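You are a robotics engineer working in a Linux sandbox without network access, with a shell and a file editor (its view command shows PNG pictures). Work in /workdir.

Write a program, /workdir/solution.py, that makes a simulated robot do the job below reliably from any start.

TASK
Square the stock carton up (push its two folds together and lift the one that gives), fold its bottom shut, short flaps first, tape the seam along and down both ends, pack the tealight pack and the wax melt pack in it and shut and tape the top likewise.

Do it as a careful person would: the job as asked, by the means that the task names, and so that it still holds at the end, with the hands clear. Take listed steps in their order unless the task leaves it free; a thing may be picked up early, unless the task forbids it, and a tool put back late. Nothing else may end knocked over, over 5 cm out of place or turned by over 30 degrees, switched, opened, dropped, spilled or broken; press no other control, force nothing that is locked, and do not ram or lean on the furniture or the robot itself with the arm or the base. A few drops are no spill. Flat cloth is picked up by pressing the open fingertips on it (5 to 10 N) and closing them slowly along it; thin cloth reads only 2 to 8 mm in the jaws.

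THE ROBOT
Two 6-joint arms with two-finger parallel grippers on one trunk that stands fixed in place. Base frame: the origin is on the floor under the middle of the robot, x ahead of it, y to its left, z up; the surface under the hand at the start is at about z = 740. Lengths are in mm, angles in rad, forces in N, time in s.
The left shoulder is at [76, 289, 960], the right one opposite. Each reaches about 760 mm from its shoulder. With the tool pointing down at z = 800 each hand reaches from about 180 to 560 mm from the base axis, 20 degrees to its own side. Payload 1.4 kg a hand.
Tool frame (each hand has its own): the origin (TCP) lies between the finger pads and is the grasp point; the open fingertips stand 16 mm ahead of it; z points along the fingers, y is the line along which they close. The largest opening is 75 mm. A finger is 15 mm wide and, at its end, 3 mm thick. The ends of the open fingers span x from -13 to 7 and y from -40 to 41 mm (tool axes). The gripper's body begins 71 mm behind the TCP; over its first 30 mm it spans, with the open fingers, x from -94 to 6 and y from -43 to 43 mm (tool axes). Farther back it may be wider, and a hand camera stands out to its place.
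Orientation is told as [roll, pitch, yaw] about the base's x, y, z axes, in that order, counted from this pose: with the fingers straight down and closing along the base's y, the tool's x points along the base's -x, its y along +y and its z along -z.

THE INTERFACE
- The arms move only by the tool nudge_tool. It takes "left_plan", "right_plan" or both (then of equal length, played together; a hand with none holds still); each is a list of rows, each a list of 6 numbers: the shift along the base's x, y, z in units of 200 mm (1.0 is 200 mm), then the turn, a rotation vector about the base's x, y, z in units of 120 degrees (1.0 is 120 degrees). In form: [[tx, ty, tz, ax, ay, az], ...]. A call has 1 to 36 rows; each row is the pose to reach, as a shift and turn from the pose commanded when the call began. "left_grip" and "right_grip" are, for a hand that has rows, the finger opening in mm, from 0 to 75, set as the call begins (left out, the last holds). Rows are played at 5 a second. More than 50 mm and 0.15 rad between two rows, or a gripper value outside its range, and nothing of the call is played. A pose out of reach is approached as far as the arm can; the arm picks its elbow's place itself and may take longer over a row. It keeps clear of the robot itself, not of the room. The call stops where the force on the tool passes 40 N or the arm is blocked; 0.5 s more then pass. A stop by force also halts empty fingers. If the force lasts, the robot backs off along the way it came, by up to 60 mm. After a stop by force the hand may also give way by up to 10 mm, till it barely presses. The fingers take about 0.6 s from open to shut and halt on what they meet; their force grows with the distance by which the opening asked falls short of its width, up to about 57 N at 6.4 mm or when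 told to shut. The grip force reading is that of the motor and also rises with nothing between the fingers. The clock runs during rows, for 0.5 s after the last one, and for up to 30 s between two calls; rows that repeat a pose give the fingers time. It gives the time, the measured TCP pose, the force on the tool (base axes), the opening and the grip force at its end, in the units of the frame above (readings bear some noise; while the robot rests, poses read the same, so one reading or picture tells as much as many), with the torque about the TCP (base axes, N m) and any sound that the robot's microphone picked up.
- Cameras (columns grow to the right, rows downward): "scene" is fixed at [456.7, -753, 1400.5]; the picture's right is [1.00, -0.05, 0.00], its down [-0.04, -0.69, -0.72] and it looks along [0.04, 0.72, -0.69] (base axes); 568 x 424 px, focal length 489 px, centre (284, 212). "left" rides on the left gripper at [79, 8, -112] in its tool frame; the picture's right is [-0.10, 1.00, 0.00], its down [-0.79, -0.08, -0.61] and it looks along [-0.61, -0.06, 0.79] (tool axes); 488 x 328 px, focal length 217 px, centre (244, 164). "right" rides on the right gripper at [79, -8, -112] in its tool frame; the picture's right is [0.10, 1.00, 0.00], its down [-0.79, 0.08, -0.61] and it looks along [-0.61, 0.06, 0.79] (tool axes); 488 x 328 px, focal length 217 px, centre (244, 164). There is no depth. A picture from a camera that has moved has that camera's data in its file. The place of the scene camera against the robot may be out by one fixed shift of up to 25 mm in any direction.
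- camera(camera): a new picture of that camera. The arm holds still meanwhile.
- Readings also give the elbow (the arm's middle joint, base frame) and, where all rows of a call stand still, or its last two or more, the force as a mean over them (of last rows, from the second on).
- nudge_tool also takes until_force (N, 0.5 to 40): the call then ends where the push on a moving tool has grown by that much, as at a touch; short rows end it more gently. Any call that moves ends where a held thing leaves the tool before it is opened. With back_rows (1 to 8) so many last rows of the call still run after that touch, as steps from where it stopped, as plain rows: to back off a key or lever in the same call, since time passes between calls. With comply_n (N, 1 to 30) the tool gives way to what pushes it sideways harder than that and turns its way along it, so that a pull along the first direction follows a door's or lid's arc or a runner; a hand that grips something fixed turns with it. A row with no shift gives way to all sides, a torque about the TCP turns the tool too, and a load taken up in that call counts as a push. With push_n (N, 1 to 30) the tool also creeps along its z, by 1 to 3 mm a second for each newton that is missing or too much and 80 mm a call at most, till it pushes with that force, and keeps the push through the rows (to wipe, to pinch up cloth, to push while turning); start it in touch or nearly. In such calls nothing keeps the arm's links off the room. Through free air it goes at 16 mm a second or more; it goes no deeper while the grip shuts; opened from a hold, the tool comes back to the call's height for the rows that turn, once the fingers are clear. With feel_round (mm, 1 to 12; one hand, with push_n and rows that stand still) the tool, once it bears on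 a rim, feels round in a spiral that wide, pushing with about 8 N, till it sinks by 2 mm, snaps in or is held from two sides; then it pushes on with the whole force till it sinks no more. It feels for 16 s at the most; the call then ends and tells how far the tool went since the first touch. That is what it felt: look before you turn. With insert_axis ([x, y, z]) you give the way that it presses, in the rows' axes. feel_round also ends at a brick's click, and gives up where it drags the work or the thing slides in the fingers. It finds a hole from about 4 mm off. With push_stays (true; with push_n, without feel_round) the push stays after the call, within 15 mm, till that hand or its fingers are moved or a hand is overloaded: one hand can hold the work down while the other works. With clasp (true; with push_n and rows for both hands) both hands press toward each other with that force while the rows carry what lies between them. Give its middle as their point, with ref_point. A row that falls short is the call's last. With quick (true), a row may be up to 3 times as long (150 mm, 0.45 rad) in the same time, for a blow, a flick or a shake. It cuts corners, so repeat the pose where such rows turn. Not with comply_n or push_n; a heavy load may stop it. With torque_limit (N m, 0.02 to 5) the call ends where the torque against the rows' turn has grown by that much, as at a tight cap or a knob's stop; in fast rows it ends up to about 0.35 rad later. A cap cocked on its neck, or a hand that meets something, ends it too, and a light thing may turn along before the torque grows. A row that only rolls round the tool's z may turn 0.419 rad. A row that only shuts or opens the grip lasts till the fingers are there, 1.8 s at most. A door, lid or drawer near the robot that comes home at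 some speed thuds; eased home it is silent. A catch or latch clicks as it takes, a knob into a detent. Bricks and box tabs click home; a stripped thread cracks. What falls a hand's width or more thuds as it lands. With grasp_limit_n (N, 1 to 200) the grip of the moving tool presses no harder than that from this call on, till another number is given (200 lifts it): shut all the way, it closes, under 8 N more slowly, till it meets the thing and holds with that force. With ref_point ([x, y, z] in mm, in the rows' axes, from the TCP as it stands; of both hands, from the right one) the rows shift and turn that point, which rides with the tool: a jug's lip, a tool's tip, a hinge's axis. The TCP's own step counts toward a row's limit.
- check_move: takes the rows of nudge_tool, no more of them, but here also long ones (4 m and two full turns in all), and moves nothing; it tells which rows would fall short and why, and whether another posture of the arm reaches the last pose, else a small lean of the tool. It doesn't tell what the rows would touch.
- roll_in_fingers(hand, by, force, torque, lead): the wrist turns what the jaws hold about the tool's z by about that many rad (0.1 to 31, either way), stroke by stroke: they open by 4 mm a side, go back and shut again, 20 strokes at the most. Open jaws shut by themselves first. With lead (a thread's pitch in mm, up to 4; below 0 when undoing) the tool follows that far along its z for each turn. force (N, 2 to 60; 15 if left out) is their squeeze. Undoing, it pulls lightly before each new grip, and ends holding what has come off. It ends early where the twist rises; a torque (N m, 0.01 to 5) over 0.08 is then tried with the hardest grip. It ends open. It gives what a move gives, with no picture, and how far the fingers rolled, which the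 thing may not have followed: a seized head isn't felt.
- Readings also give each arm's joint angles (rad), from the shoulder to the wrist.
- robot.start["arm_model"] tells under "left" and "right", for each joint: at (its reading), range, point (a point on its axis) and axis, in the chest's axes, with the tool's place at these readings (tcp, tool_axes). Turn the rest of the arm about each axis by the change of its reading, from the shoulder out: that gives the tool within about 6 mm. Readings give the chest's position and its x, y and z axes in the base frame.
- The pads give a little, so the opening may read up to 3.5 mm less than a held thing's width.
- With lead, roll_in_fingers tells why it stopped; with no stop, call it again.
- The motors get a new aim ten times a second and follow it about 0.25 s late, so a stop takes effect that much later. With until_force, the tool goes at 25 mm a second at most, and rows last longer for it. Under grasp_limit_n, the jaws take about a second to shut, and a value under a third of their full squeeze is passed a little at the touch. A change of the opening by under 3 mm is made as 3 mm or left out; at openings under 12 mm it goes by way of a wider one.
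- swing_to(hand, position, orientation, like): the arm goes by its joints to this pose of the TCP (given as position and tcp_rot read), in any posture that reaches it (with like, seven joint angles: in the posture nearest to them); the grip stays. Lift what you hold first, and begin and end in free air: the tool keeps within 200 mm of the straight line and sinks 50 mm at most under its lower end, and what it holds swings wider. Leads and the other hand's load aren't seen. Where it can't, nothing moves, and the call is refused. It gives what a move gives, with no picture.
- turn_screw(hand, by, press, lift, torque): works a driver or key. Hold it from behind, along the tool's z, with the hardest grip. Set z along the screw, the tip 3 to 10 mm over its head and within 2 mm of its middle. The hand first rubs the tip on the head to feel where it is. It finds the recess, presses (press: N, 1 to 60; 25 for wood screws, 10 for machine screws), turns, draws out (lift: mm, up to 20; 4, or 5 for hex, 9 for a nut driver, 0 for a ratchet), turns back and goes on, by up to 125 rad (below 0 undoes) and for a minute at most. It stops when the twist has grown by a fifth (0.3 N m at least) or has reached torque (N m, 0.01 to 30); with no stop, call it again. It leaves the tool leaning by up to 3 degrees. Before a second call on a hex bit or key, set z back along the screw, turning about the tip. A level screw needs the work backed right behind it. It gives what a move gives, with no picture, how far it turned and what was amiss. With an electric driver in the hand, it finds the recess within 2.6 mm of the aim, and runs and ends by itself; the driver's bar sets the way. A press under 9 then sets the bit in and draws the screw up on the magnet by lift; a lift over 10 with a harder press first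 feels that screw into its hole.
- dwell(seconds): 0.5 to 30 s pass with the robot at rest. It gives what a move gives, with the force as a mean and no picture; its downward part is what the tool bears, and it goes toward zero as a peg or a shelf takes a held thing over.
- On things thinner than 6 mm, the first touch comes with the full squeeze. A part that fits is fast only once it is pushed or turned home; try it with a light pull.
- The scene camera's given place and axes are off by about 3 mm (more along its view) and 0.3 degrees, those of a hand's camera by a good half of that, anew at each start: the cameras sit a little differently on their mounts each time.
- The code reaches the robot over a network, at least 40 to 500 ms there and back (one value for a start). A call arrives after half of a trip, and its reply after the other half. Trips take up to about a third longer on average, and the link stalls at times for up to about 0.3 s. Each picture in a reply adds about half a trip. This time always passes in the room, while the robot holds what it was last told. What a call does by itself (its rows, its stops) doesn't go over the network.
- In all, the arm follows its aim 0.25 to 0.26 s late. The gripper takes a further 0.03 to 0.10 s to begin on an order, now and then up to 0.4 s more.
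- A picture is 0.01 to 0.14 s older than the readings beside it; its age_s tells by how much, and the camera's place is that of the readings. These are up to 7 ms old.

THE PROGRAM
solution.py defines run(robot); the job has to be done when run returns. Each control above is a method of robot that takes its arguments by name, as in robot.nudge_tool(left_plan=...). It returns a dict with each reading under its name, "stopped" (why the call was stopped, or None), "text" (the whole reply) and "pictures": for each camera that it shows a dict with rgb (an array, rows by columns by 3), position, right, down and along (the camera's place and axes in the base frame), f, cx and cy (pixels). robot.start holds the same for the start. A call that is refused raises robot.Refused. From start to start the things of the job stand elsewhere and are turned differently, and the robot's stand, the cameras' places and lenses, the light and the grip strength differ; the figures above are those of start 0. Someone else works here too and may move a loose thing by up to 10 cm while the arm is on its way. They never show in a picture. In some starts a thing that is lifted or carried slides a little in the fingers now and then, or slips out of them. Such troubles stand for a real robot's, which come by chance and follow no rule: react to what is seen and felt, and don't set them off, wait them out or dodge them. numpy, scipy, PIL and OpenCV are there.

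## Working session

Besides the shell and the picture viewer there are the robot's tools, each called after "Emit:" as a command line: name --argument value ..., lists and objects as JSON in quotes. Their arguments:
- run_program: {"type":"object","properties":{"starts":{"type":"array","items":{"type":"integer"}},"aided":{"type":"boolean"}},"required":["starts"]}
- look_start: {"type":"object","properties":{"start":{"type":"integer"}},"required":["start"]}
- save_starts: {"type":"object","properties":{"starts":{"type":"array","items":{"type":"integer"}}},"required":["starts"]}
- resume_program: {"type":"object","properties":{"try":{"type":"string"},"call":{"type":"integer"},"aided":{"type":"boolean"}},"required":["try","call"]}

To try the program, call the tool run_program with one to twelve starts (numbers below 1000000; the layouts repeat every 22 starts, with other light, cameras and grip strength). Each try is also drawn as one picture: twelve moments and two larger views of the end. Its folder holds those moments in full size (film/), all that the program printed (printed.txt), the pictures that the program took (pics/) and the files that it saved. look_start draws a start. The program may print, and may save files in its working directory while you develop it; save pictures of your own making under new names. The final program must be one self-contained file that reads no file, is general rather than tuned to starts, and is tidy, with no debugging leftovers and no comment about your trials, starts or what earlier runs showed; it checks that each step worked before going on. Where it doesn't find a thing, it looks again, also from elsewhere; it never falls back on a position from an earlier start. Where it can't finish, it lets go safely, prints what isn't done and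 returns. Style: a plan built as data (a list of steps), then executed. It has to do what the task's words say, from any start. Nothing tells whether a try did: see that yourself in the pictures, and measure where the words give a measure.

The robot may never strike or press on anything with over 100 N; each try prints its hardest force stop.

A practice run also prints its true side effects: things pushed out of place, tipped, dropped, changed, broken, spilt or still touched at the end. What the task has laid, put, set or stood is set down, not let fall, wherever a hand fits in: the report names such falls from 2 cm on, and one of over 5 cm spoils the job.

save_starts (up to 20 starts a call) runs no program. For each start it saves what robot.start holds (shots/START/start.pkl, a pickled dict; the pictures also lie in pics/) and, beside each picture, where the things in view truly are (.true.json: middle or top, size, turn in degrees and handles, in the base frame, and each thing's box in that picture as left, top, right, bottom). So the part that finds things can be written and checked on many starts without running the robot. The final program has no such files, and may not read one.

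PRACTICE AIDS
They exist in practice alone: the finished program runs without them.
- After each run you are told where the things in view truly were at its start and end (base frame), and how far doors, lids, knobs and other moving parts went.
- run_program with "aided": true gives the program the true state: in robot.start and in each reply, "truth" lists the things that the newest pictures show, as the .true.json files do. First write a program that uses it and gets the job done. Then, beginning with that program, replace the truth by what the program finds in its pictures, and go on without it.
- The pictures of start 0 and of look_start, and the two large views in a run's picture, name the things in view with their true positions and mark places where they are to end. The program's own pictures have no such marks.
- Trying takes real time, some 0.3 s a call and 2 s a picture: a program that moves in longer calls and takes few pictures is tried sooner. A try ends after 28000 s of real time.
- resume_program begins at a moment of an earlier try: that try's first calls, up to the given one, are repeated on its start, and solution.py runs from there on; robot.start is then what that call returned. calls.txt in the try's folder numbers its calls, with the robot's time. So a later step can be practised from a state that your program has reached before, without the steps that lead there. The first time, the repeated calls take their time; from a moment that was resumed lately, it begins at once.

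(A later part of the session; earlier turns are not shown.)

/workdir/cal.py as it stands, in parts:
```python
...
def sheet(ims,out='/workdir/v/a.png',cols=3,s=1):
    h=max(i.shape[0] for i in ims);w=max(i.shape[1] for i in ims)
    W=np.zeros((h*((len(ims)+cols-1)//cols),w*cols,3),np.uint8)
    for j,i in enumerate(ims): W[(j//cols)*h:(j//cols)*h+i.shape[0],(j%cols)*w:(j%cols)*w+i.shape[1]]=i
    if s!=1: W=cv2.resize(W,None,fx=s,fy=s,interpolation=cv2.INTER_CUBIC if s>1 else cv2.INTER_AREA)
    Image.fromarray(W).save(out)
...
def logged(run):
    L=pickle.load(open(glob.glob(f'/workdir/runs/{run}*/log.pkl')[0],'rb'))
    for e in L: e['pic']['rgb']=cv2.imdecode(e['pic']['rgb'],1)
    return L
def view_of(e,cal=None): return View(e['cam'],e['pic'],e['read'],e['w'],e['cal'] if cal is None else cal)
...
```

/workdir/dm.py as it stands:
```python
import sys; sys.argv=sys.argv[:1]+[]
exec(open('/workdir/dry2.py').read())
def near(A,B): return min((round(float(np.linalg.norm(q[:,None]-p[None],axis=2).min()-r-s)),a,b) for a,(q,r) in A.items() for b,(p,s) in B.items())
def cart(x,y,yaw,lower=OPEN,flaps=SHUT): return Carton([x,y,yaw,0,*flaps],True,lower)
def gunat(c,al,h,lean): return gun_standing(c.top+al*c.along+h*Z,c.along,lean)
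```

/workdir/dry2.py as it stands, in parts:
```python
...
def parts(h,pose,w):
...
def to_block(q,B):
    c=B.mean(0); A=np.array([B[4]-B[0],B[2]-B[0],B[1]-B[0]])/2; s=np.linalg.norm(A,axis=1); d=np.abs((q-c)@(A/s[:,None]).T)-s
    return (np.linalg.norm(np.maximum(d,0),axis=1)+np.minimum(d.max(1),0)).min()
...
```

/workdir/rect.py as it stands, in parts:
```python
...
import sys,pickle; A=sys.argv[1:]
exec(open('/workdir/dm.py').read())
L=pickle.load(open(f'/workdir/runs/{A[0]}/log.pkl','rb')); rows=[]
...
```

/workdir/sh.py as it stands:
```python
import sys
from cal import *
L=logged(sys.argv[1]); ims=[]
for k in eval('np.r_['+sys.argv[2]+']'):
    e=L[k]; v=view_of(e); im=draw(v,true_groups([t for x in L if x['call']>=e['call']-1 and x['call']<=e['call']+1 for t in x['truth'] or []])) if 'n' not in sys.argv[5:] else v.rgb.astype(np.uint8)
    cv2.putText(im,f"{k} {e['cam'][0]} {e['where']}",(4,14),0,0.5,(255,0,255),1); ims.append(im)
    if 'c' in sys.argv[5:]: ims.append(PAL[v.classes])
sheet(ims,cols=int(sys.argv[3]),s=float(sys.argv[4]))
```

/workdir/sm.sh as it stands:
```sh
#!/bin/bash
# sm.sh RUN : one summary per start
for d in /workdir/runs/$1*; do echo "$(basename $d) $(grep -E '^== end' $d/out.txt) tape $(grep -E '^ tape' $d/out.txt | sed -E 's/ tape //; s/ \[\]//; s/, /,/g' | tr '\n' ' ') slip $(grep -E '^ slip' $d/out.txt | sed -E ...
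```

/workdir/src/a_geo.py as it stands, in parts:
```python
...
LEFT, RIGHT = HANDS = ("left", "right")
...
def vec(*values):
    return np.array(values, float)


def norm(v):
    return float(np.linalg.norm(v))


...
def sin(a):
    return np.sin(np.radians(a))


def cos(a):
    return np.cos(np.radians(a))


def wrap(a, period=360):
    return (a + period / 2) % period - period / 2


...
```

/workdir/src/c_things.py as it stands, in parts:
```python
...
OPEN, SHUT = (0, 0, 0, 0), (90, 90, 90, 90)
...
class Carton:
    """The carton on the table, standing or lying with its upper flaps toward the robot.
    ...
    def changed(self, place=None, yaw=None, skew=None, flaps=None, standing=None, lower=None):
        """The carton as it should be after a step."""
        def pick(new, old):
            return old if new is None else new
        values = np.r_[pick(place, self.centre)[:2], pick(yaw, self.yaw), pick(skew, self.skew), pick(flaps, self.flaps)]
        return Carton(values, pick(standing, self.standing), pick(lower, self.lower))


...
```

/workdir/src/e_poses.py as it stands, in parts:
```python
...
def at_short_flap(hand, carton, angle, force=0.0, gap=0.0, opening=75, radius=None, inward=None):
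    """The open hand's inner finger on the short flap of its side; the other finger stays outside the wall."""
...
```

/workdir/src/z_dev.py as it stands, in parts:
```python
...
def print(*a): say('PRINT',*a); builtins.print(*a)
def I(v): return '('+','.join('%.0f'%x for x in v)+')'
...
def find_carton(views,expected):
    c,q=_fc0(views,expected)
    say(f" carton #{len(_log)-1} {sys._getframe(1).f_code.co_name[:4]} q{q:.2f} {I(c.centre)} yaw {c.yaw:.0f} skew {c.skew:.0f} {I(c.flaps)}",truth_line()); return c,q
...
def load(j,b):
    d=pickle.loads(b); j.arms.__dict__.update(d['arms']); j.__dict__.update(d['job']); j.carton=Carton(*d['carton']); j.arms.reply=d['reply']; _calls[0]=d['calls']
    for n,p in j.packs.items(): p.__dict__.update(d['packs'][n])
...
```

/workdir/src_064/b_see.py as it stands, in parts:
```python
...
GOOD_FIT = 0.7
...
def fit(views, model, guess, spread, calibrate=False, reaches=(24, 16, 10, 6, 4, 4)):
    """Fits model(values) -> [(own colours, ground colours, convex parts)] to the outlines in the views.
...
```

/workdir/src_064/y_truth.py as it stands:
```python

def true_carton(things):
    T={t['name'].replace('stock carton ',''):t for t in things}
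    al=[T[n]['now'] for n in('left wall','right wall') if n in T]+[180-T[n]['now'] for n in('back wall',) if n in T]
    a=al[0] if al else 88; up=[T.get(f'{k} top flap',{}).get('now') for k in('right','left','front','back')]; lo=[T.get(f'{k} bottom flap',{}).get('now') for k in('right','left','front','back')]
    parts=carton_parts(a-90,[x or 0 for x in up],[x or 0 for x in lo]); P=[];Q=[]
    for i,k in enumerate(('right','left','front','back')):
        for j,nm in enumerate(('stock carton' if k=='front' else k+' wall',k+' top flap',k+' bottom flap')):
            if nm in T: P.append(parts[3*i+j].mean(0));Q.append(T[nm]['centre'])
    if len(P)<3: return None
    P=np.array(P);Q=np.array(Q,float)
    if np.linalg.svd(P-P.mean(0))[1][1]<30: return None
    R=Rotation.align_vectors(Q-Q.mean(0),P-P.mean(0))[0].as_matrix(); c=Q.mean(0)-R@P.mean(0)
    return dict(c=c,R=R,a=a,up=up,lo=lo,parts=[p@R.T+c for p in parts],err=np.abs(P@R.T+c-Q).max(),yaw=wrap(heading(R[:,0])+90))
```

```bash
cd /workdir && cp -r src src_067 && ./sm.sh 067; echo; grep -B14 "PRINT Could not set the packs" runs/067_start5/out.txt | cut -c1-170; echo; grep -B12 -A6 "PRINT Could not square" runs/067_start5/out.txt | cut -c1-170; echo;  grep -B8 -A8 "PRINT Could not pack" runs/067_start8/out.txt | cut -c1-170
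```

```text
067_start3 == end call 457 real 979 tape [1.0,1.0,1.0] [1.0,1.0,1.0]  slip (2,1,1).78 (4,2,-1).84 (3,3,-0).66 (4,1,3).88 (6,2,1).60 (3,-4,5).58 
067_start4 == end call 452 real 926 tape [1.0,1.0,1.0] [1.0,1.0,1.0]  slip (2,5,1).78 (4,0,-2).81 (0,10,4).75 (3,2,-1).82 (1,12,5).76 (0,0,6).57 
067_start5 == end call 474 real 964 tape [1.0,1.0,1.0] [1.0,1.0,1.0]  slip (2,3,1).83 (5,0,9).58 (4,2,14).83 (1,1,5).83 (4,2,6).81 (-1,-4,6).59 
067_start6 == end call 437 real 984 tape [1.0,1.0,1.0] [1.0,1.0,1.0]  slip (3,5,1).84 (4,-0,-2).78 (2,3,0).73 (2,2,-1).85 (2,4,-0).70 (2,3,1).82 
067_start7 == end call 452 real 892 tape [1.0,1.0,1.0] [1.0,1.0,1.0]  slip (-3,-1,1).79 (3,-1,-0).62 (2,1,1).71 (2,-2,-1).73 (1,0,1).66 (3,1,1).82 
067_start8 == end call 461 real 926 tape [1.0,1.0,1.0] [1.0,1.0,1.0]  slip (2,3,1).83 (2,1,-1).85 (1,2,-1).67 (1,2,-1).87 (2,2,5).75 (2,-4,7).57 

  . survey:915 c7 t11 |L(425,91,960) e(-1,-1,-1) F(-3,2,-1) w75.0/0 |R(394,-510,966) e(1,1,0) F(-5,6,-4) w75.0/0 
  . survey:915 c10 t17 |L(389,159,923) e(-0,0,-1) F(5,-0,1) w75.0/0 |R(427,-394,962) e(1,-1,1) F(4,-3,2) w75.0/0 
  . survey:915 c13 t22 |L(349,79,988) e(1,0,2) F(-1,2,-2) w75.0/0 |R(348,-389,917) e(-2,1,-1) F(-0,2,1) w75.0/0 
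 tealight pack #7 q0.94 (485,258,87) TRUE (493,261,760) 87.0 tilt 0
 wax melt pack #7 q0.97 (628,79,-39) TRUE (638,84,758) -38.0 tilt 0
 gun #7 q0.82 (534,-544,9) TRUE (552,-541,769) 10.0 tilt 0
 cal {'left': array([ 0.6,  0.1,  0.2,  1.6, -0.3, -1.3, -0.1, -1. , -0.2]), 'right': array([ 0.5,  0.4,  0.6,  3.2,  2.5,  2.8, -0.5,  1.4,  0.7])} edge 326.0
 err carton (-14,-3,-0) -0.7 ('(-8,-3)', -0.2) ('(-10,-5)', -1.0) ('(-18,-3)', -0.9)
== 1 set the packs aside call 15 t22 real 40 cpu 10
  . take_pack:1020 c16 t36 |L(486,258,837) e(1,-0,-0) F(0,-1,2) w75.0/0 
 tealight pack #8 q1.00 (486,259,87) TRUE (493,261,760) 87.0 tilt 0
  . take_pack:1029 c18 t39 |L(482,259,767) e(-3,0,0) F(-2,-1,2) w75.0/0 
  . take_pack:1030 c19 t40 |L(486,259,767) e(-2,0,-0) F(-5,1,1) w75.0/0 
  . take_pack:1031 c20 t45 |L(488,259,766) e(-1,-0,-0) F(-4,0,1) w0.0/19 
PRINT Could not set the packs aside: the tealight pack is not in the fingers

== 4 square the carton up call 83 t155 real 146 cpu 12
  . see_carton:951 c84 t159 |L(425,-0,959) e(-0,-0,-0) F(-6,5,-3) w0.0/38 |R(422,-281,958) e(-3,-3,-2) F(8,-2,2) w59.8/0 
 carton #30 see_ q0.98 (528,-140,746) yaw 2 skew 88 (1,2,1,-0) TRUE (542,-137,746) yaw 3 up (100,5,0) a 2 top -0/0/0/0 bot -/0/0/0
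  . square_up:1190 c87 t163 |L(518,88,851) e(1,2,0) F(1,0,1) w0.0/38 |R(532,-352,857) e(1,-0,2) F(-1,1,1) w0.0/38 
 carton #32 conf q0.95 (532,-141,746) yaw 3 skew 88 (1,2,1,-0) TRUE (542,-137,746) yaw 3 up (100,5,0) a 2 top -/0/0/0 bot -/0/0/0
  . square_up:1193 c90 t166 |L(515,79,752) e(-2,2,3) F(-7,2,3) w0.0/38 |R(530,-351,755) e(-1,-1,2) F(-0,-0,7) w0.0/38 
  . square_up:1196 c91 t169 |L(513,47,753) e(9,26,-11) F(-5,9,3) w0.0/37 |R(531,-334,755) e(13,-70,4) F(3,-13,5) w0.0/38 
  . square_up:1196 c92 t172 |L(512,46,755) e(28,76,-40) F(-8,24,2) w0.0/38 |R(535,-316,788) e(44,-136,6) F(-0,-27,2) w0.0/37 
  . square_up:1198 c94 t183 |L(514,53,752) e(4,14,-2) F(-2,5,1) w0.0/38 |R(511,-82,875) e(12,-65,40) F(2,-10,17) w0.0/38 
  . square_up:1202 c95 t188 |L(517,133,870) e(2,1,-1) F(-5,-2,-3) w0.0/38 |R(488,-272,952) e(1,-1,-0) F(7,1,1) w0.0/38 
  . see_carton:951 c96 t191 |L(423,76,1034) e(2,-0,-2) F(-1,2,-4) w0.0/38 |R(423,-201,1038) e(2,0,2) F(-4,-0,-6) w0.0/38 
 carton #34 see_ q0.93 (523,-99,822) yaw 0 skew 12 (1,2,1,0) TRUE (535,-99,822) yaw 1 up (100,2,0) a 78 top -0/1/0/-0 bot -0/-0/1/0
PRINT Could not square the carton up: the carton is not square
  . back_off:1589 c99 t193 |R(423,-200,1039) e(-0,1,0) F(0,0,-2) w15.0/0 
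  . back_off:1589 c100 t195 |L(423,76,1036) e(0,0,1) F(-0,1,-1) w15.0/0 
  . see_carton:951 c101 t196 |L(421,40,1035) e(1,0,1) F(-1,1,-2) w15.0/0 |R(420,-237,1033) e(-1,1,-2) F(5,0,3) w15.0/0 
 carton #36 see_ q0.89 (523,-100,822) yaw 0 skew 12 (1,1,1,0) TRUE (535,-99,822) yaw 1 up (100,2,0) a 78 top -0/1/0/-0 bot -0/-0/1/0
== 4 square the carton up call 103 t196 real 186 cpu 13
  . square_up:1190 c104 t200 |L(522,64,851) e(1,1,0) F(2,-0,2) w0.0/43 |R(519,-248,1011) e(1,1,-0) F(-7,-0,-2) w0.0/43 

 tealight pack #72 q0.89 (396,331,-2) TRUE (403,330,760) -180.0 tilt 0
  . take_pack:1020 c261 t486 |L(407,331,846) e(1,0,1) F(0,0,2) w74.5/0 
 tealight pack #73 q1.00 (397,328,-1) TRUE (403,330,760) -180.0 tilt 0
  . take_pack:1029 c263 t488 |L(408,328,776) e(1,1,1) F(-1,0,3) w74.5/0 
  . take_pack:1031 c264 t491 |L(406,328,773) e(-1,0,-2) F(-4,0,0) w44.8/27 
  . take_pack:1036 c265 t492 |L(408,328,821) e(0,0,-3) F(-0,0,-3) w46.0/0 
  . put_in:1443 c267 t495 |L(408,328,988) e(0,0,3) F(-5,-0,-2) w0.0/32 box(467,94)-5 a88 -12/-12/1/1 brushed row 1 (left hand):  
 seat #74 False (-1,1,228)
PRINT Could not pack the tealight pack: the tealight pack has slid in the fingers
  . back_off:1589 c269 t497 |L(408,328,991) e(0,0,3) F(-4,1,-2) w14.8/0 
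  . back_off:1589 c270 t498 |R(328,-303,1009) e(-0,-2,0) F(2,1,1) w54.7/0 
  . see_carton:951 c271 t501 |L(355,230,1007) e(1,1,-0) F(4,0,2) w14.8/0 |R(354,-47,1008) e(-1,1,1) F(-6,-4,-6) w54.7/0 
 carton #76 see_ q0.90 (457,90,794) yaw -5 skew -3 (-10,-12,4,3) TRUE (467,94,793) yaw -5 up (0,-0,100) a 88 top -12/-12/1/1 bot 94/91/90/90
== 12 pack the tealight pack call 275 t502 real 542 cpu 18
  . put_in:1414 c276 t505 |R(330,-301,1010) e(-0,-1,-0) F(5,1,2) w54.7/0 box(467,94)-5 a88 -12/-12/1/1 
  . see_pack:971 c277 t508 |L(314,358,961) e(0,1,2) F(2,-0,2) w14.8/0 
 tealight pack #77 q0.83 (403,331,-2) TRUE (410,330,760) 179.0 tilt 0
--
  . take_pack:1029 c281 t513 |L(415,328,776) e(1,-0,1) F(0,1,3) w74.9/0 
  . take_pack:1031 c282 t516 |L(414,328,774) e(-0,-0,-1) F(-0,0,2) w44.8/23 
  . take_pack:1036 c283 t518 |L(415,328,820) e(-0,-0,-4) F(-0,0,-4) w44.8/24 
  . put_in:1443 c284 t519 |L(414,328,981) e(0,-0,-4) F(3,1,-1) w44.8/23 box(467,94)-5 a88 -12/-12/1/1 
 seat #79 True (3,2,15)
  . put_in:1446 c286 t525 |L(456,99,990) e(-2,-1,-3) F(2,-0,0) w44.8/23 box(467,94)-5 a88 -12/-12/1/1 
 seat #80 True (15,7,16)
 carton #81 conf q0.79 (453,51,794) yaw -6 skew -3 (-10,-14,2,1) TRUE (467,94,793) yaw -5 up (0,-0,100) a 88 top -12/-12/1/1 bot 94/91/90/90
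PRINT Could not pack the tealight pack: the carton has been moved
  . carry_back:1438 c289 t526 |L(456,99,990) e(-2,-1,-3) F(-2,2,-2) w44.8/24 read(-385,-279,101)14 true(-463,14,-3)-101 tilt0 
  . carry_back:1439 c290 t530 |L(415,328,981) e(1,0,-4) F(5,0,-0) w44.8/24 read(-385,-279,101)14 true(-463,14,-3)-101 tilt0 
  . lower_pack:1041 c291 t532 |L(415,328,822) e(1,0,-2) F(-2,-0,1) w44.8/24 
  . lower_pack:1042 c292 t534 |L(414,328,774) e(-0,1,-0) F(1,-1,2) w44.8/23 
  . lower_pack:1043 c293 t535 |L(414,328,773) e(-1,1,-1) F(0,-1,2) w74.9/0 
  . lower_pack:1045 c294 t536 |L(414,329,845) e(-0,1,-0) F(-0,0,-2) w74.9/0 
  . back_off:1589 c295 t538 |R(330,-303,1010) e(-0,-1,0) F(-2,1,0) w69.5/0 
  . see_carton:951 c296 t540 |L(355,228,1006) e(1,-0,-1) F(4,-0,2) w74.9/0 |R(353,-49,1007) e(-1,-0,-0) F(-7,-5,-6) w69.5/0 
```

```bash
cd /workdir && grep -B22 -A3 "PRINT Could not fold" runs/067_start3/out.txt | cut -c1-200; grep -A22 "PRINT Could not fold" runs/067_start3/out.txt | tail -18 | cut -c1-200;  cat > endv.py <<'E'
import sys
from cal import *
ims=[]
for d in sorted(glob.glob('/workdir/runs/'+sys.argv[1]+'*')):
    L=logged(d.split('/')[-1]+'/../'+d.split('/')[-1]) if 0 else pickle.load(open(d+'/log.pkl','rb'))
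    idx=[k for k,e in enumerate(L) if e['where'].startswith('see_carton')][-2:]
    for k in idx:
        im=cv2.imdecode(L[k]['pic']['rgb'],1)[:230,90:400].copy(); cv2.putText(im,d.split('_')[-1],(4,14),0,0.5,(255,0,255),1); ims.append(im)
sheet(ims,cols=4,s=1)
E
python3 endv.py 067
```

```text
 wax melt pack #82 q1.00 (422,111,84) TRUE (434,108,765) -97.0 tilt 3
  . see_carton:951 c301 t570 |L(348,233,1006) e(0,1,-1) F(4,-2,2) w63.6/0 |R(349,-45,1008) e(2,1,1) F(-5,-4,-4) w39.6/0 
 carton #84 see_ q0.95 (451,90,794) yaw -4 skew -3 (-10,-12,3,1) TRUE (464,86,793) yaw -4 up (0,0,100) a 88 top -12/-12/-1/1 bot 90/90/90/90
== 14 fold the top's short flaps call 303 t570 real 614 cpu 19
  . fold_top_short_flaps:1362 c304 t573 |L(450,298,937) e(2,1,1) F(-7,-3,-1) w74.6/0 |R(421,-115,935) e(0,-0,-1) F(5,1,1) w74.6/0 box(464,86)-4 a88 -12/-12/-1/1 
 carton #86 conf q0.83 (448,87,794) yaw -4 skew -3 (-11,-11,3,-4) TRUE (464,86,793) yaw -4 up (0,0,100) a 88 top -12/-12/-1/1 bot 90/90/90/90
  . fold_top_short_flaps:1364 c307 t575 |L(449,279,892) e(1,-1,3) F(1,0,3) w74.6/0 |R(422,-98,890) e(-0,-0,1) F(0,-1,3) w74.6/0 box(464,86)-4 a88 -12/-12/-1/1 
  . push_short_flaps:1319 c308 t580 |L(438,190,819) e(10,-17,12) F(1,-2,4) w74.9/2 |R(429,1,862) e(19,37,65) F(-6,-3,22) w74.2/0 box(463,86)-4 a88 69/114/-1/1 
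  . fold_top_short_flaps:1367 c309 t581 |L(425,187,831) e(13,-9,9) F(4,-0,0) w74.8/1 box(463,86)-4 a88 69/103/-1/1 
  . crease:1324 c310 t583 |R(438,0,858) e(20,25,56) F(-6,-4,18) w55.2/0 box(468,92)-1 a88 73/103/-1/1 
  . crease:1324 c311 t584 |R(443,-3,855) e(21,22,52) F(-5,-4,14) w36.4/2 box(471,96)0 a88 78/103/-1/1 
  . crease:1324 c312 t585 |R(445,-5,853) e(20,18,47) F(-2,-2,14) w20.3/4 box(472,99)1 a88 81/103/-1/1 
  . leave_short_flap:1329 c314 t607 |R(445,-6,836) e(17,5,17) F(4,1,3) w75.0/0 box(474,106)2 a88 100/102/-1/1 
  . leave_short_flap:1330 c315 t609 |R(425,-82,932) e(2,-0,-1) F(5,2,0) w75.0/0 box(473,106)2 a88 52/102/-1/1 
  . fold_top_short_flaps:1371 c316 t613 |R(510,-68,955) e(2,-0,1) F(-2,1,-0) w55.0/0 box(473,106)2 a88 52/102/-1/1 
  . fold_top_short_flaps:1372 c317 t615 |R(527,-3,904) e(1,1,1) F(-6,-2,0) w55.0/0 box(473,106)2 a88 52/102/-1/1 
  . fold_top_short_flaps:1373 c318 t617 |R(531,-3,905) e(4,1,2) F(-6,-2,0) w2.9/57 box(467,106)-1 a88 52/103/2/1 
  . fold_top_short_flaps:1375 c320 t624 |R(494,-2,904) e(4,-1,12) F(-4,-2,-1) w0.0/44 box(461,116)1 a88 52/107/0/1 brushed row 25 (right hand) 
  . fold_top_short_flaps:1376 c321 t626 |R(494,-3,904) e(3,-2,11) F(-0,0,-0) w30.0/0 box(461,116)1 a88 52/107/0/1 
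  . fold_top_short_flaps:1377 c322 t628 |R(475,-65,915) e(-2,0,-3) F(2,2,-2) w30.0/0 |L(414,194,927) e(2,-2,0) F(4,0,-1) w74.6/0 box(461,115)1 a88 52/64/0/1 
  . see_carton:951 c323 t632 |L(348,226,1007) e(0,-2,-0) F(-0,1,-4) w74.6/0 |R(349,-49,1007) e(0,-0,-1) F(-4,-3,-5) w30.0/0 
 carton #88 see_ q0.95 (449,118,794) yaw 1 skew -3 (89,91,-1,2) TRUE (461,115,793) yaw 1 up (-0,-0,100) a 88 top 52/64/0/1 bot 90/90/90/90
PRINT Could not fold the top's short flaps: the flaps don't stay folded in
  . back_off:1589 c328 t635 |R(348,-48,1011) e(-0,0,2) F(-0,-1,-1) w44.9/0 
  . back_off:1589 c329 t636 |L(348,226,1008) e(-0,-1,0) F(0,1,-2) w74.6/0 
  . see_carton:951 c330 t638 |L(347,257,1008) e(1,0,0) F(2,-1,-0) w74.6/0 |R(346,-21,1009) e(0,-0,1) F(-5,-6,-4) w44.9/0 
== 14 fold the top's short flaps call 332 t638 real 687 cpu 20
  . fold_top_short_flaps:1362 c333 t641 |L(426,328,934) e(-1,1,-2) F(-7,-5,-2) w74.6/0 |R(436,-86,935) e(0,-0,-1) F(1,0,1) w75.0/0 box(461,115)1 a88 52/64/0/1 
 carton #92 conf q0.87 (446,115,794) yaw 1 skew -3 (87,54,9,0) TRUE (461,115,793) yaw 1 up (-0,-0,100) a 88 top 52/64/0/1 bot -/90/90/90
  . fold_top_short_flaps:1364 c336 t643 |L(427,309,891) e(0,-0,1) F(-4,0,2) w74.6/0 |R(437,-68,888) e(1,0,-2) F(1,-1,2) w75.0/0 box(461,115)1 a88 52/64/0/1 
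  . push_short_flaps:1319 c337 t648 |L(416,223,815) e(2,-11,7) F(2,-2,4) w74.8/1 |R(425,15,810) e(8,21,14) F(0,2,3) w75.0/0 box(461,115)1 a88 122/123/0/0 
  . fold_top_short_flaps:1367 c338 t650 |L(409,217,830) e(10,-7,7) F(6,1,1) w74.8/0 box(461,115)1 a88 122/107/0/0 
  . crease:1324 c339 t651 |R(430,21,811) e(5,16,9) F(-3,-0,2) w55.7/1 box(461,115)1 a88 126/107/0/0 
  . crease:1324 c340 t652 |R(431,15,809) e(1,10,6) F(-1,1,1) w34.2/3 box(461,116)1 a88 144/107/0/0 
  . crease:1324 c342 t655 |R(431,11,807) e(-1,4,2) F(-2,-1,1) w20.2/3 box(461,118)1 a88 160/105/0/0 brushed row 3 (right hand): 
  . leave_short_flap:1329 c344 t677 |R(433,20,818) e(-0,1,-1) F(4,4,-1) w75.0/0 box(461,118)1 a88 117/105/0/0 
  . leave_short_flap:1330 c345 t679 |R(436,-54,930) e(1,-2,-2) F(2,2,-0) w75.0/0 box(461,118)1 a88 98/105/0/0 
  . fold_top_short_flaps:1371 c346 t683 |R(520,-30,953) e(2,0,-0) F(-9,0,-2) w55.0/0 box(461,118)1 a88 98/105/0/0 
  . fold_top_short_flaps:1372 c347 t685 |R(533,36,904) e(1,1,0) F(-7,-2,0) w55.0/0 box(461,118)1 a88 98/105/0/0 
  . fold_top_short_flaps:1373 c348 t687 |R(534,38,906) e(3,3,2) F(-2,-1,2) w2.7/58 box(464,119)2 a88 98/104/0/0 
  . fold_top_short_flaps:1375 c349 t693 |R(494,34,894) e(-0,0,2) F(-4,-2,0) w2.7/57 box(464,119)1 a88 98/104/38/-1 
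  . fold_top_short_flaps:1376 c350 t694 |R(495,34,894) e(-0,0,2) F(-2,-1,-2) w29.5/0 box(464,119)1 a88 98/104/29/-1 
  . fold_top_short_flaps:1377 c351 t696 |R(487,-31,916) e(-0,0,-2) F(3,2,-2) w29.5/0 |L(399,223,927) e(-1,-0,-1) F(-0,1,-4) w74.6/0 box(464,119)1 a88 98/88/28/-1 
  . see_carton:951 c352 t700 |L(345,261,1007) e(0,1,-1) F(-5,-0,-5) w74.6/0 |R(344,-18,1006) e(-0,-1,-2) F(-1,-2,-4) w29.5/0 
```

View /workdir/v/a.png

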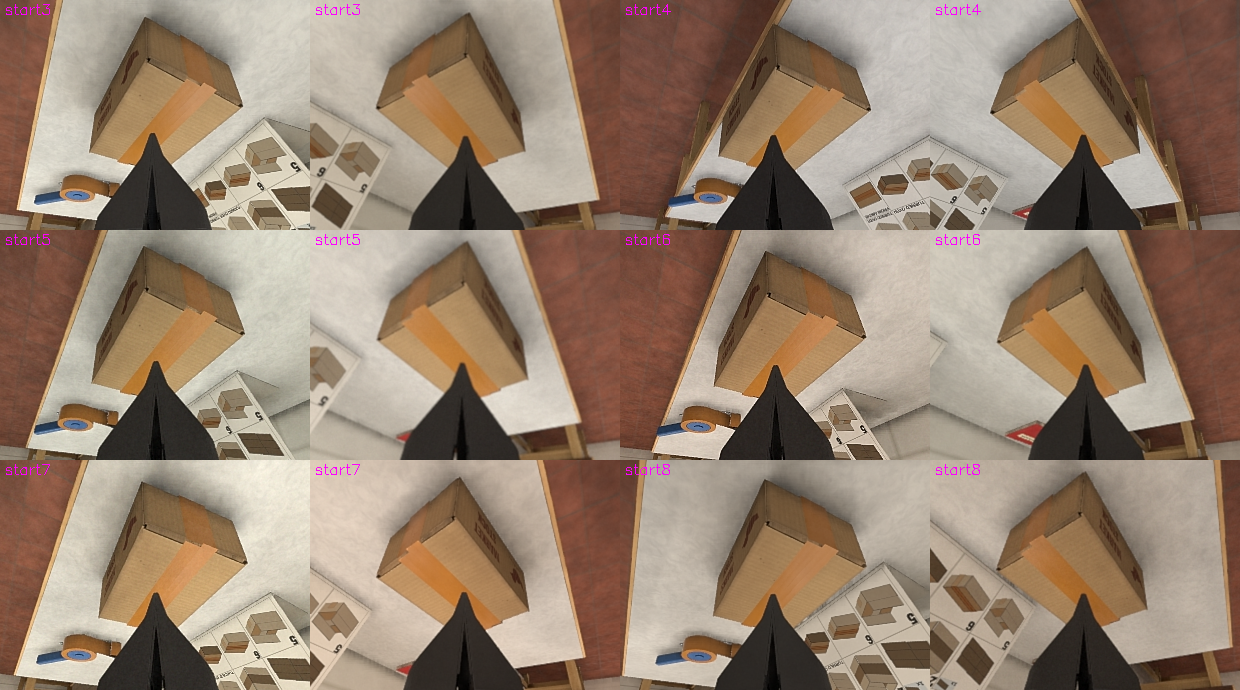

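```bash
cd /workdir && grep -A9 "PRINT Could not set the packs" runs/067_start5/out.txt | cut -c1-150; grep -h "push_short_flaps" runs/06[457]_start*/out.txt | grep "|L.*|R" | cut -c22-170; cat > /tmp/t4.py <<'E'
exec(open('/workdir/dm.py').read())
c=Carton([451,90,-4,-2,-12,-12,0,1],True,SHUT)
names=['Lw','Lf','Lb','Rw','Rf','Rb','Nw','Nf','Nb','Fw','Ff','Fb']
for h in HANDS:
  for a in (25,40,55,70,85,100,115,130,150,165):
    w={130:55,150:35,165:20}.get(a,75)
    pose=at_short_flap(h,c,a,opening=w); P=parts(h,pose,w)
    fl=[a,-12,0,1] if h==LEFT else [-12,a,0,1]
    cc=c.changed(flaps=fl)
    o={}
    for n,(q,r) in P.items():
        for i in (7,10,0,3):
            d=to_block(q,cc.parts[i])-r
            if d<22: o[n+'-'+names[i]]=round(d)
    print(h,a,I(pose[0]) if 0 else np.round(pose[0]),o)
E
python3 /tmp/t4.py; python3 sh.py 067_start8 '80,81' 2 1.0
```

```text
PRINT Could not set the packs aside: the tealight pack is not in the fingers
  . back_off:1589 c21 t47 |R(329,-381,916) e(-3,1,-1) F(0,-0,1) w75.0/0 
  . back_off:1591 c22 t49 |R(322,-412,1024) e(0,-2,-2) F(5,-4,3) w75.0/0 
  . back_off:1589 c23 t50 |L(488,258,766) e(0,-1,-1) F(2,-1,0) w15.0/0 
  . back_off:1591 c24 t52 |L(487,259,887) e(-1,-0,1) F(-4,0,-2) w15.0/0 
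  . see_carton:951 c25 t55 |L(413,-97,959) e(1,-0,1) F(-7,10,-4) w15.0/0 |R(411,-376,957) e(-2,-0,-3) F(-4,1,-3) w75.0/0 
 carton #10 see_ q0.96 (514,-237,746) yaw 3 skew 88 (1,1,1,-1) TRUE (530,-234,746) yaw 3 up (100,5,-0) a 2 top -/0/0/0 bot -0/0/0/0
== 1 set the packs aside call 27 t55 real 58 cpu 11
  . take_pack:1020 c28 t60 |L(486,260,836) e(1,1,-1) F(1,-0,2) w75.0/0 
 tealight pack #11 q0.98 (390,238,84) TRUE (399,240,760) 85.0 tilt 0
1264 c342 t675 |L(435,190,818) e(8,-17,11) F(1,-3,3) w75.0/0 |R(415,-7,816) e(12,27,19) F(0,3,4) w74.9/1 box(445,91)-6 a88 119/116/-1/0 
1264 c292 t550 |L(428,193,816) e(10,-14,9) F(1,-4,4) w75.1/0 |R(418,-10,817) e(16,25,20) F(0,3,4) w74.9/2 box(442,84)-3 a88 119/117/0/-0 
1266 c297 t545 |L(433,188,817) e(8,-17,10) F(0,-2,4) w75.0/0 |R(417,-15,815) e(15,22,18) F(2,4,4) w74.8/1 box(440,82)-6 a88 123/117/-1/0 
1266 c325 t589 |L(431,189,816) e(9,-17,9) F(2,-3,4) w74.9/0 |R(413,-12,815) e(15,24,18) F(1,2,3) w74.9/2 box(438,86)-5 a88 118/116/-2/0 
1266 c343 t703 |L(442,187,819) e(8,-18,13) F(1,-3,4) w75.0/0 |R(429,-14,815) e(15,23,18) F(1,2,4) w74.8/2 box(466,89)-4 a88 120/114/-1/1 
1266 c296 t647 |L(440,190,819) e(8,-17,12) F(-0,-3,4) w75.1/0 |R(426,-14,814) e(15,22,17) F(1,2,4) w74.8/2 box(456,87)-5 a88 124/115/-1/0 
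1266 c319 t587 |L(437,170,818) e(10,-20,12) F(1,-4,3) w75.0/0 |R(410,-26,816) e(15,25,18) F(0,3,3) w74.9/2 box(442,74)-4 a88 123/116/-2/-1 
1319 c308 t580 |L(438,190,819) e(10,-17,12) F(1,-2,4) w74.9/2 |R(429,1,862) e(19,37,65) F(-6,-3,22) w74.2/0 box(463,86)-4 a88 69/114/-1/1 
1319 c337 t648 |L(416,223,815) e(2,-11,7) F(2,-2,4) w74.8/1 |R(425,15,810) e(8,21,14) F(0,2,3) w75.0/0 box(461,115)1 a88 122/123/0/0 
1319 c334 t601 |L(442,190,817) e(8,-18,10) F(3,-3,3) w75.0/0 |R(431,-11,814) e(15,23,18) F(-0,2,4) w74.7/1 box(451,91)-4 a88 122/116/-1/0 
1319 c354 t709 |L(436,190,818) e(9,-17,11) F(1,-2,3) w74.8/2 |R(424,-10,818) e(15,25,21) F(0,4,4) w74.8/1 box(461,91)-3 a88 116/116/-1/1 
1319 c319 t674 |L(438,189,816) e(7,-17,10) F(2,-4,4) w75.1/0 |R(424,-12,816) e(17,24,19) F(1,3,5) w74.8/1 box(454,87)-5 a88 121/117/-1/0 
1319 c327 t589 |L(438,174,819) e(10,-18,13) F(2,-4,4) w75.0/0 |R(413,-24,815) e(15,24,17) F(-1,1,2) w74.9/1 box(442,77)-4 a88 125/116/-0/-2 
1319 c345 t624 |L(447,190,817) e(8,-17,11) F(0,-2,4) w74.9/2 |R(428,-11,814) e(16,24,17) F(0,2,3) w74.9/1 box(465,93)-5 a88 119/115/-1/0 
left 25 [444. 216. 894.] {}
left 40 [443. 203. 887.] {}
left 55 [442. 193. 877.] {'tip-Lw': 16}
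left 70 [442. 188. 864.] {'tip-Lw': 13}
left 85 [442. 186. 851.] {'fing-Lw': 19, 'tip-Lw': 11}
left 100 [442. 186. 837.] {'fing-Lw': 20, 'tip-Lw': 12, 'body-Nf': 22, 'rod-Nf': 20}
left 115 [442. 190. 824.] {'tip-Lw': 16, 'body-Nf': 21, 'rod-Nf': 22}
left 130 [442. 188. 817.] {'fing-Lw': 13, 'tip-Lw': 6, 'body-Nf': 21, 'rod-Nf': 16}
left 150 [442. 193. 811.] {'fing-Lw': 8, 'tip-Lw': 3, 'body-Nf': 21, 'rod-Nf': 15}
left 165 [442. 197. 809.] {'fing-Lw': 4, 'tip-Lw': 1, 'body-Nf': 21, 'rod-Nf': 16}
right 25 [426. -34. 894.] {}
right 40 [427. -20. 887.] {}
right 55 [428. -11. 877.] {'tip-Rw': 15}
right 70 [428.  -6. 864.] {'tip-Rw': 12}
right 85 [428.  -4. 851.] {'fing-Rw': 18, 'tip-Rw': 10, 'rod-Nf': 21}
right 100 [428.  -4. 837.] {'fing-Rw': 18, 'tip-Rw': 11, 'body-Nf': 21, 'rod-Nf': 14}
right 115 [428.  -8. 824.] {'fing-Rw': 22, 'tip-Rw': 15, 'body-Nf': 21, 'rod-Nf': 16}
right 130 [428.  -6. 817.] {'fing-Rw': 11, 'tip-Rw': 5, 'body-Nf': 21, 'rod-Nf': 11}
right 150 [428. -11. 811.] {'fing-Rw': 6, 'tip-Rw': 2, 'body-Nf': 21, 'rod-Nf': 9}
right 165 [428. -15. 809.] {'fing-Rw': 3, 'tip-Rw': 0, 'body-Nf': 21, 'rod-Nf': 10}
```

View /workdir/v/a.png

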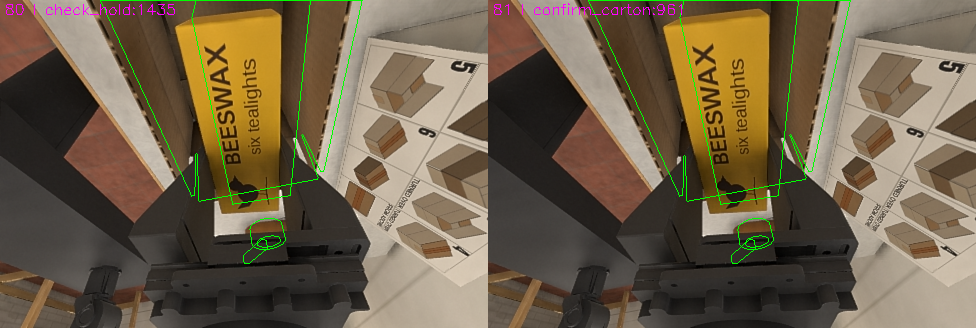

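```bash
cd /workdir && cat > /tmp/t5.py <<'E'
import sys,re
from cal import *
from multiprocessing import Pool
def shift(a,b): return norm(a[:2]-b[:2])+2*abs(wrap(a[2]-b[2],180))
def old(views,c):
    k,q=find_carton(views,c); return shift(k.values,c.values)>=25 and q>=GOOD_FIT
def new(views,c):
    v,q0=fit(views,c.model,c.values,vec(5,5,3,2,*[5 if c.standing else 1]*4),reaches=(12,8,4,4))
    k,q=find_carton(views,c)
    return shift(k.values,c.values)>=25 and q>=GOOD_FIT and (q>q0+0.08 or shift(v,c.values)>=25)
def one(run):
    L=logged(run); out=[]; last=None; rng=np.random.default_rng(1); lower=OPEN; step=0
    for line in open(glob.glob(f'/workdir/runs/{run}/out.txt')[0]):
        m=re.match(r'== (\d+)',line)
        if m: step=int(m[1])
        m=re.match(r' carton #(\d+) (\w+) q(\S+) \((.*?)\) yaw (\S+) skew (\S+) \((.*?)\)',line)
        if not m: continue
        k=int(m[1]); c=eval('('+m[4]+')'); vals=[*c[:2],float(m[5]),float(m[6]),*eval('('+m[7]+')')]
        if m[2]=='see_': last=Carton(vals,abs(c[2]-794)<8,SHUT if step>=9 else OPEN)
        elif last is not None:
            ks=[k-1,k] if L[k-1]['where']==L[k]['where'] else [k]
            views=[view_of(L[i]) for i in ks]; a=rng.uniform(0,360); d=rng.uniform(40,100)
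            mv=last.changed(place=last.centre+d*vec(cos(a),sin(a),0))
            out.append((run,k,step,len(ks),old(views,last),new(views,last),old(views,mv),new(views,mv),round(d)))
    return out
R=sum(Pool(4).map(one,['067_start3','067_start5','067_start8','067_start7']),[])
print(len(R),'false old/new',sum(r[4] for r in R),sum(r[5] for r in R),'detected old/new',sum(r[6] for r in R),sum(r[7] for r in R))
print([r for r in R if r[5] or not r[7]])
E
nproc; time PYTHONPATH=. python3 /tmp/t5.py
```

```text
2Traceback (most recent call last):
  File "/tmp/t5.py", line 2, in <module>
    from cal import *
  File "/workdir/cal.py", line 2, in <module>
    exec(''.join(open('/workdir/src/'+f).read() for f in('a_geo.py','b_see.py','c_things.py')))
    ~~~~^^^^^^^^^^^^^^^^^^^^^^^^^^^^^^^^^^^^^^^^^^^^^^^^^^^^^^^^^^^^^^^^^^^^^^^^^^^^^^^^^^^^^^^
  File "<string>", line 8, in <module>
ModuleNotFoundError: No module named 'cv2'

real	0m0.042s
user	0m0.038s
sys	0m0.004s
```

```bash
cd /workdir && echo $PYTHONPATH; cp /tmp/t5.py t5.py; time python3 t5.py
```

```text
80 false old/new 2 0 detected old/new 40 40
[('067_start3', 33, 6, 2, np.False_, np.False_, np.False_, np.False_, 65), ('067_start3', 37, 7, 2, np.False_, np.False_, np.False_, np.False_, 42), ('067_start3', 41, 7, 2, np.False_, np.False_, np.False_, np.False_, 72), ('067_start3', 44, 8, 1, np.False_, np.False_, np.False_, np.False_, 87), ('067_start3', 52, 8, 2, np.False_, np.False_, np.False_, np.False_, 67), ('067_start3', 58, 9, 2, np.False_, np.False_, np.False_, np.False_, 64), ('067_start3', 73, 12, 1, np.True_, np.False_, np.False_, np.False_, 99), ('067_start3', 81, 13, 1, np.False_, np.False_, np.False_, np.False_, 83), ('067_start3', 103, 16, 1, np.False_, np.False_, np.False_, np.False_, 95), ('067_start5',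 46, 6, 2, np.False_, np.False_, np.False_, np.False_, 72), ('067_start5', 50, 7, 2, np.False_, np.False_, np.False_, np.False_, 87), ('067_start5', 54, 7, 2, np.False_, np.False_, np.False_, np.False_, 67), ('067_start5', 57, 8, 1, np.False_, np.False_, np.False_, np.False_, 64), ('067_start5', 65, 8, 2, np.False_, np.False_, np.False_, np.False_, 56), ('067_start5', 71, 9, 2, np.False_, np.False_, np.False_, np.False_, 57), ('067_start5', 86, 12, 1, np.False_, np.False_, np.False_, np.False_, 57), ('067_start5', 98, 13, 1, np.False_, np.False_, np.False_, np.False_, 98), ('067_start5', 114, 16, 1, np.False_, np.False_, np.False_, np.False_, 72), ('067_start8', 36, 6, 2, np.False_, np.False_, np.False_, np.False_, 42), ('067_start8', 40, 7, 2, np.False_, np.False_, np.False_, np.False_, 72), ('067_start8', 44, 7, 2, np.False_, np.False_, np.False_, np.False_, 87), ('067_start8', 47, 8, 1, np.False_, np.False_, np.False_, np.False_, 67), ('067_start8', 55, 8, 2, np.False_, np.False_, np.False_, np.False_, 64), ('067_start8', 61, 9, 2, np.False_, np.False_, np.False_, np.False_, 56), ('067_start8', 69, 11, 2, np.False_, np.False_, np.False_, np.False_, 99), ('067_start8', 96, 13, 1, np.False_, np.False_, np.False_, np.False_, 98), ('067_start8', 109, 15, 2, np.False_, np.False_, np.False_, np.False_, 95), ('067_start8', 112, 16, 1, np.False_, np.False_, np.False_, np.False_, 72), ('067_start8', 120, 16, 2, np.False_, np.False_, np.False_, np.False_, 44), ('067_start7', 38, 6, 2, np.False_, np.False_, np.False_, np.False_, 42), ('067_start7', 42, 7, 2, np.False_, np.False_, np.False_, np.False_, 72), ('067_start7', 46, 7, 2, np.False_, np.False_, np.False_, np.False_, 87), ('067_start7', 50, 8, 2, np.False_, np.False_, np.False_, np.False_, 67), ('067_start7', 53, 8, 1, np.False_,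 np.False_, np.False_, np.False_, 64), ('067_start7', 61, 8, 2, np.False_, np.False_, np.False_, np.False_, 56), ('067_start7', 67, 9, 2, np.False_, np.False_, np.False_, np.False_, 57), ('067_start7', 82, 12, 1, np.False_, np.False_, np.False_, np.False_, 57), ('067_start7', 90, 13, 1, np.False_, np.False_, np.False_, np.False_, 98), ('067_start7', 99, 15, 2, np.False_, np.False_, np.False_, np.False_, 87), ('067_start7', 103, 15, 2, np.False_, np.False_, np.False_, np.False_, 95)]
real	0m51.387s
user	1m38.075s
sys	0m0.239s
```

```bash
cd /workdir && python3 - <<'E'
s=open('t5.py').read()
s=s.replace("out.append((run,k,step,len(ks),old(views,last),new(views,last),old(views,mv),new(views,mv),round(d)))","out.append((run,k,step,len(ks),*tight(views,last),*tight(views,mv),round(d)))")
s=s.replace("def one(run)","""def tight(views,c):
    v,q0=fit(views,c.model,c.values,vec(5,5,3,2,*[5 if c.standing else 1]*4),reaches=(12,8,4,4)); return round(q0,2),round(shift(v,c.values))
def one(run)""")
s=s[:s.index('R=sum')]+"""R=sum(Pool(2).map(one,[d.split('/')[-1] for d in glob.glob('/workdir/runs/06[457]_start*')]),[])
import collections
G=collections.defaultdict(list)
for r in R: G[r[2],r[3]].append(r)
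for k in sorted(G):
    g=G[k]; print(k,len(g),'stay q',sorted(float(r[4]) for r in g)[:4],'shift',sorted(r[5] for r in g)[-3:],'| moved q',sorted(float(r[6]) for r in g if r[7]<25)[-6:])
"""
open('t5.py','w').write(s)
E
time python3 t5.py
```

```text
(2, 2) 25 stay q [0.88, 0.89, 0.89, 0.9] shift [6, 6, 11] | moved q [0.33, 0.36, 0.36, 0.36, 0.37, 0.42]
(4, 2) 17 stay q [0.91, 0.92, 0.93, 0.94] shift [7, 13, 14] | moved q [0.43, 0.43, 0.43, 0.43, 0.52, 0.56]
(5, 2) 14 stay q [0.85, 0.86, 0.87, 0.87] shift [6, 7, 8] | moved q [0.32, 0.34, 0.38, 0.77, 0.82, 0.86]
(6, 2) 16 stay q [0.17, 0.18, 0.19, 0.19] shift [5, 9, 13] | moved q [0.22, 0.23, 0.23, 0.23, 0.24, 0.24]
(7, 2) 28 stay q [0.02, 0.06, 0.07, 0.07] shift [13, 13, 14] | moved q [0.15, 0.15, 0.16, 0.34, 0.49, 0.5]
(8, 1) 14 stay q [0.0, 0.01, 0.01, 0.02] shift [6, 6, 8] | moved q [0.05, 0.08, 0.08, 0.09, 0.16, 0.19]
(8, 2) 17 stay q [0.18, 0.2, 0.2, 0.25] shift [9, 9, 12] | moved q [0.15, 0.17, 0.2, 0.21, 0.26, 0.26]
(9, 2) 14 stay q [0.33, 0.34, 0.38, 0.39] shift [14, 14, 18] | moved q [0.27, 0.28, 0.28, 0.29, 0.3, 0.36]
(10, 2) 14 stay q [0.88, 0.91, 0.91, 0.91] shift [5, 5, 6] | moved q [0.43, 0.48, 0.49, 0.49, 0.56, 0.56]
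(11, 2) 14 stay q [0.8, 0.82, 0.83, 0.83] shift [6, 6, 8] | moved q [0.47, 0.47, 0.52, 0.53, 0.53, 0.54]
(12, 1) 14 stay q [0.59, 0.6, 0.62, 0.63] shift [2, 3, 4] | moved q [0.01, 0.01, 0.02, 0.02, 0.06, 0.06]
(13, 1) 13 stay q [0.57, 0.64, 0.64, 0.65] shift [2, 3, 3] | moved q [0.02, 0.02, 0.03, 0.03, 0.03, 0.04]
(14, 2) 14 stay q [0.74, 0.81, 0.82, 0.83] shift [4, 4, 6] | moved q [0.11, 0.13, 0.14, 0.28, 0.33]
(15, 2) 30 stay q [0.72, 0.74, 0.82, 0.82] shift [5, 9, 10] | moved q [0.24, 0.25, 0.26, 0.34, 0.43, 0.45]
(16, 1) 14 stay q [0.82, 0.88, 0.88, 0.91] shift [6, 6, 6] | moved q [0.08, 0.09, 0.09, 0.68, 0.71, 0.72]
(16, 2) 12 stay q [0.79, 0.83, 0.86, 0.88] shift [6, 10, 12] | moved q [0.33, 0.36, 0.36, 0.42, 0.44, 0.45]
real	0m17.876s
user	0m30.646s
sys	0m0.362s
```

```bash
cd /workdir && sed -i 's/last=Carton(vals,abs(c\[2\]-794)<8,SHUT if step>=9 else OPEN)/last=Carton(vals,abs(c[2]-794)<8 or c[2]>860,SHUT if step>=9 and c[2]<860 else OPEN)/' t5.py && python3 t5.py | sed -n 3,9p
```

```text
(5, 2) 14 stay q [0.85, 0.86, 0.87, 0.87] shift [6, 7, 8] | moved q [0.32, 0.34, 0.38, 0.77, 0.82, 0.86]
(6, 2) 16 stay q [0.81, 0.85, 0.87, 0.87] shift [3, 5, 5] | moved q [0.23, 0.26, 0.27, 0.27, 0.31, 0.4]
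(7, 2) 28 stay q [0.79, 0.8, 0.81, 0.82] shift [4, 5, 6] | moved q [0.32, 0.35, 0.35, 0.43, 0.44, 0.46]
(8, 1) 14 stay q [0.84, 0.84, 0.85, 0.86] shift [5, 5, 6] | moved q [0.07, 0.07, 0.07, 0.08, 0.09, 0.11]
(8, 2) 17 stay q [0.69, 0.7, 0.71, 0.72] shift [7, 7, 9] | moved q [0.2, 0.22, 0.24, 0.28, 0.3, 0.51]
(9, 2) 14 stay q [0.66, 0.72, 0.74, 0.77] shift [6, 6, 6] | moved q [0.34, 0.34, 0.36, 0.4, 0.43, 0.45]
(10, 2) 14 stay q [0.88, 0.91, 0.91, 0.91] shift [5, 5, 6] | moved q [0.43, 0.48, 0.49, 0.49, 0.56, 0.56]
```

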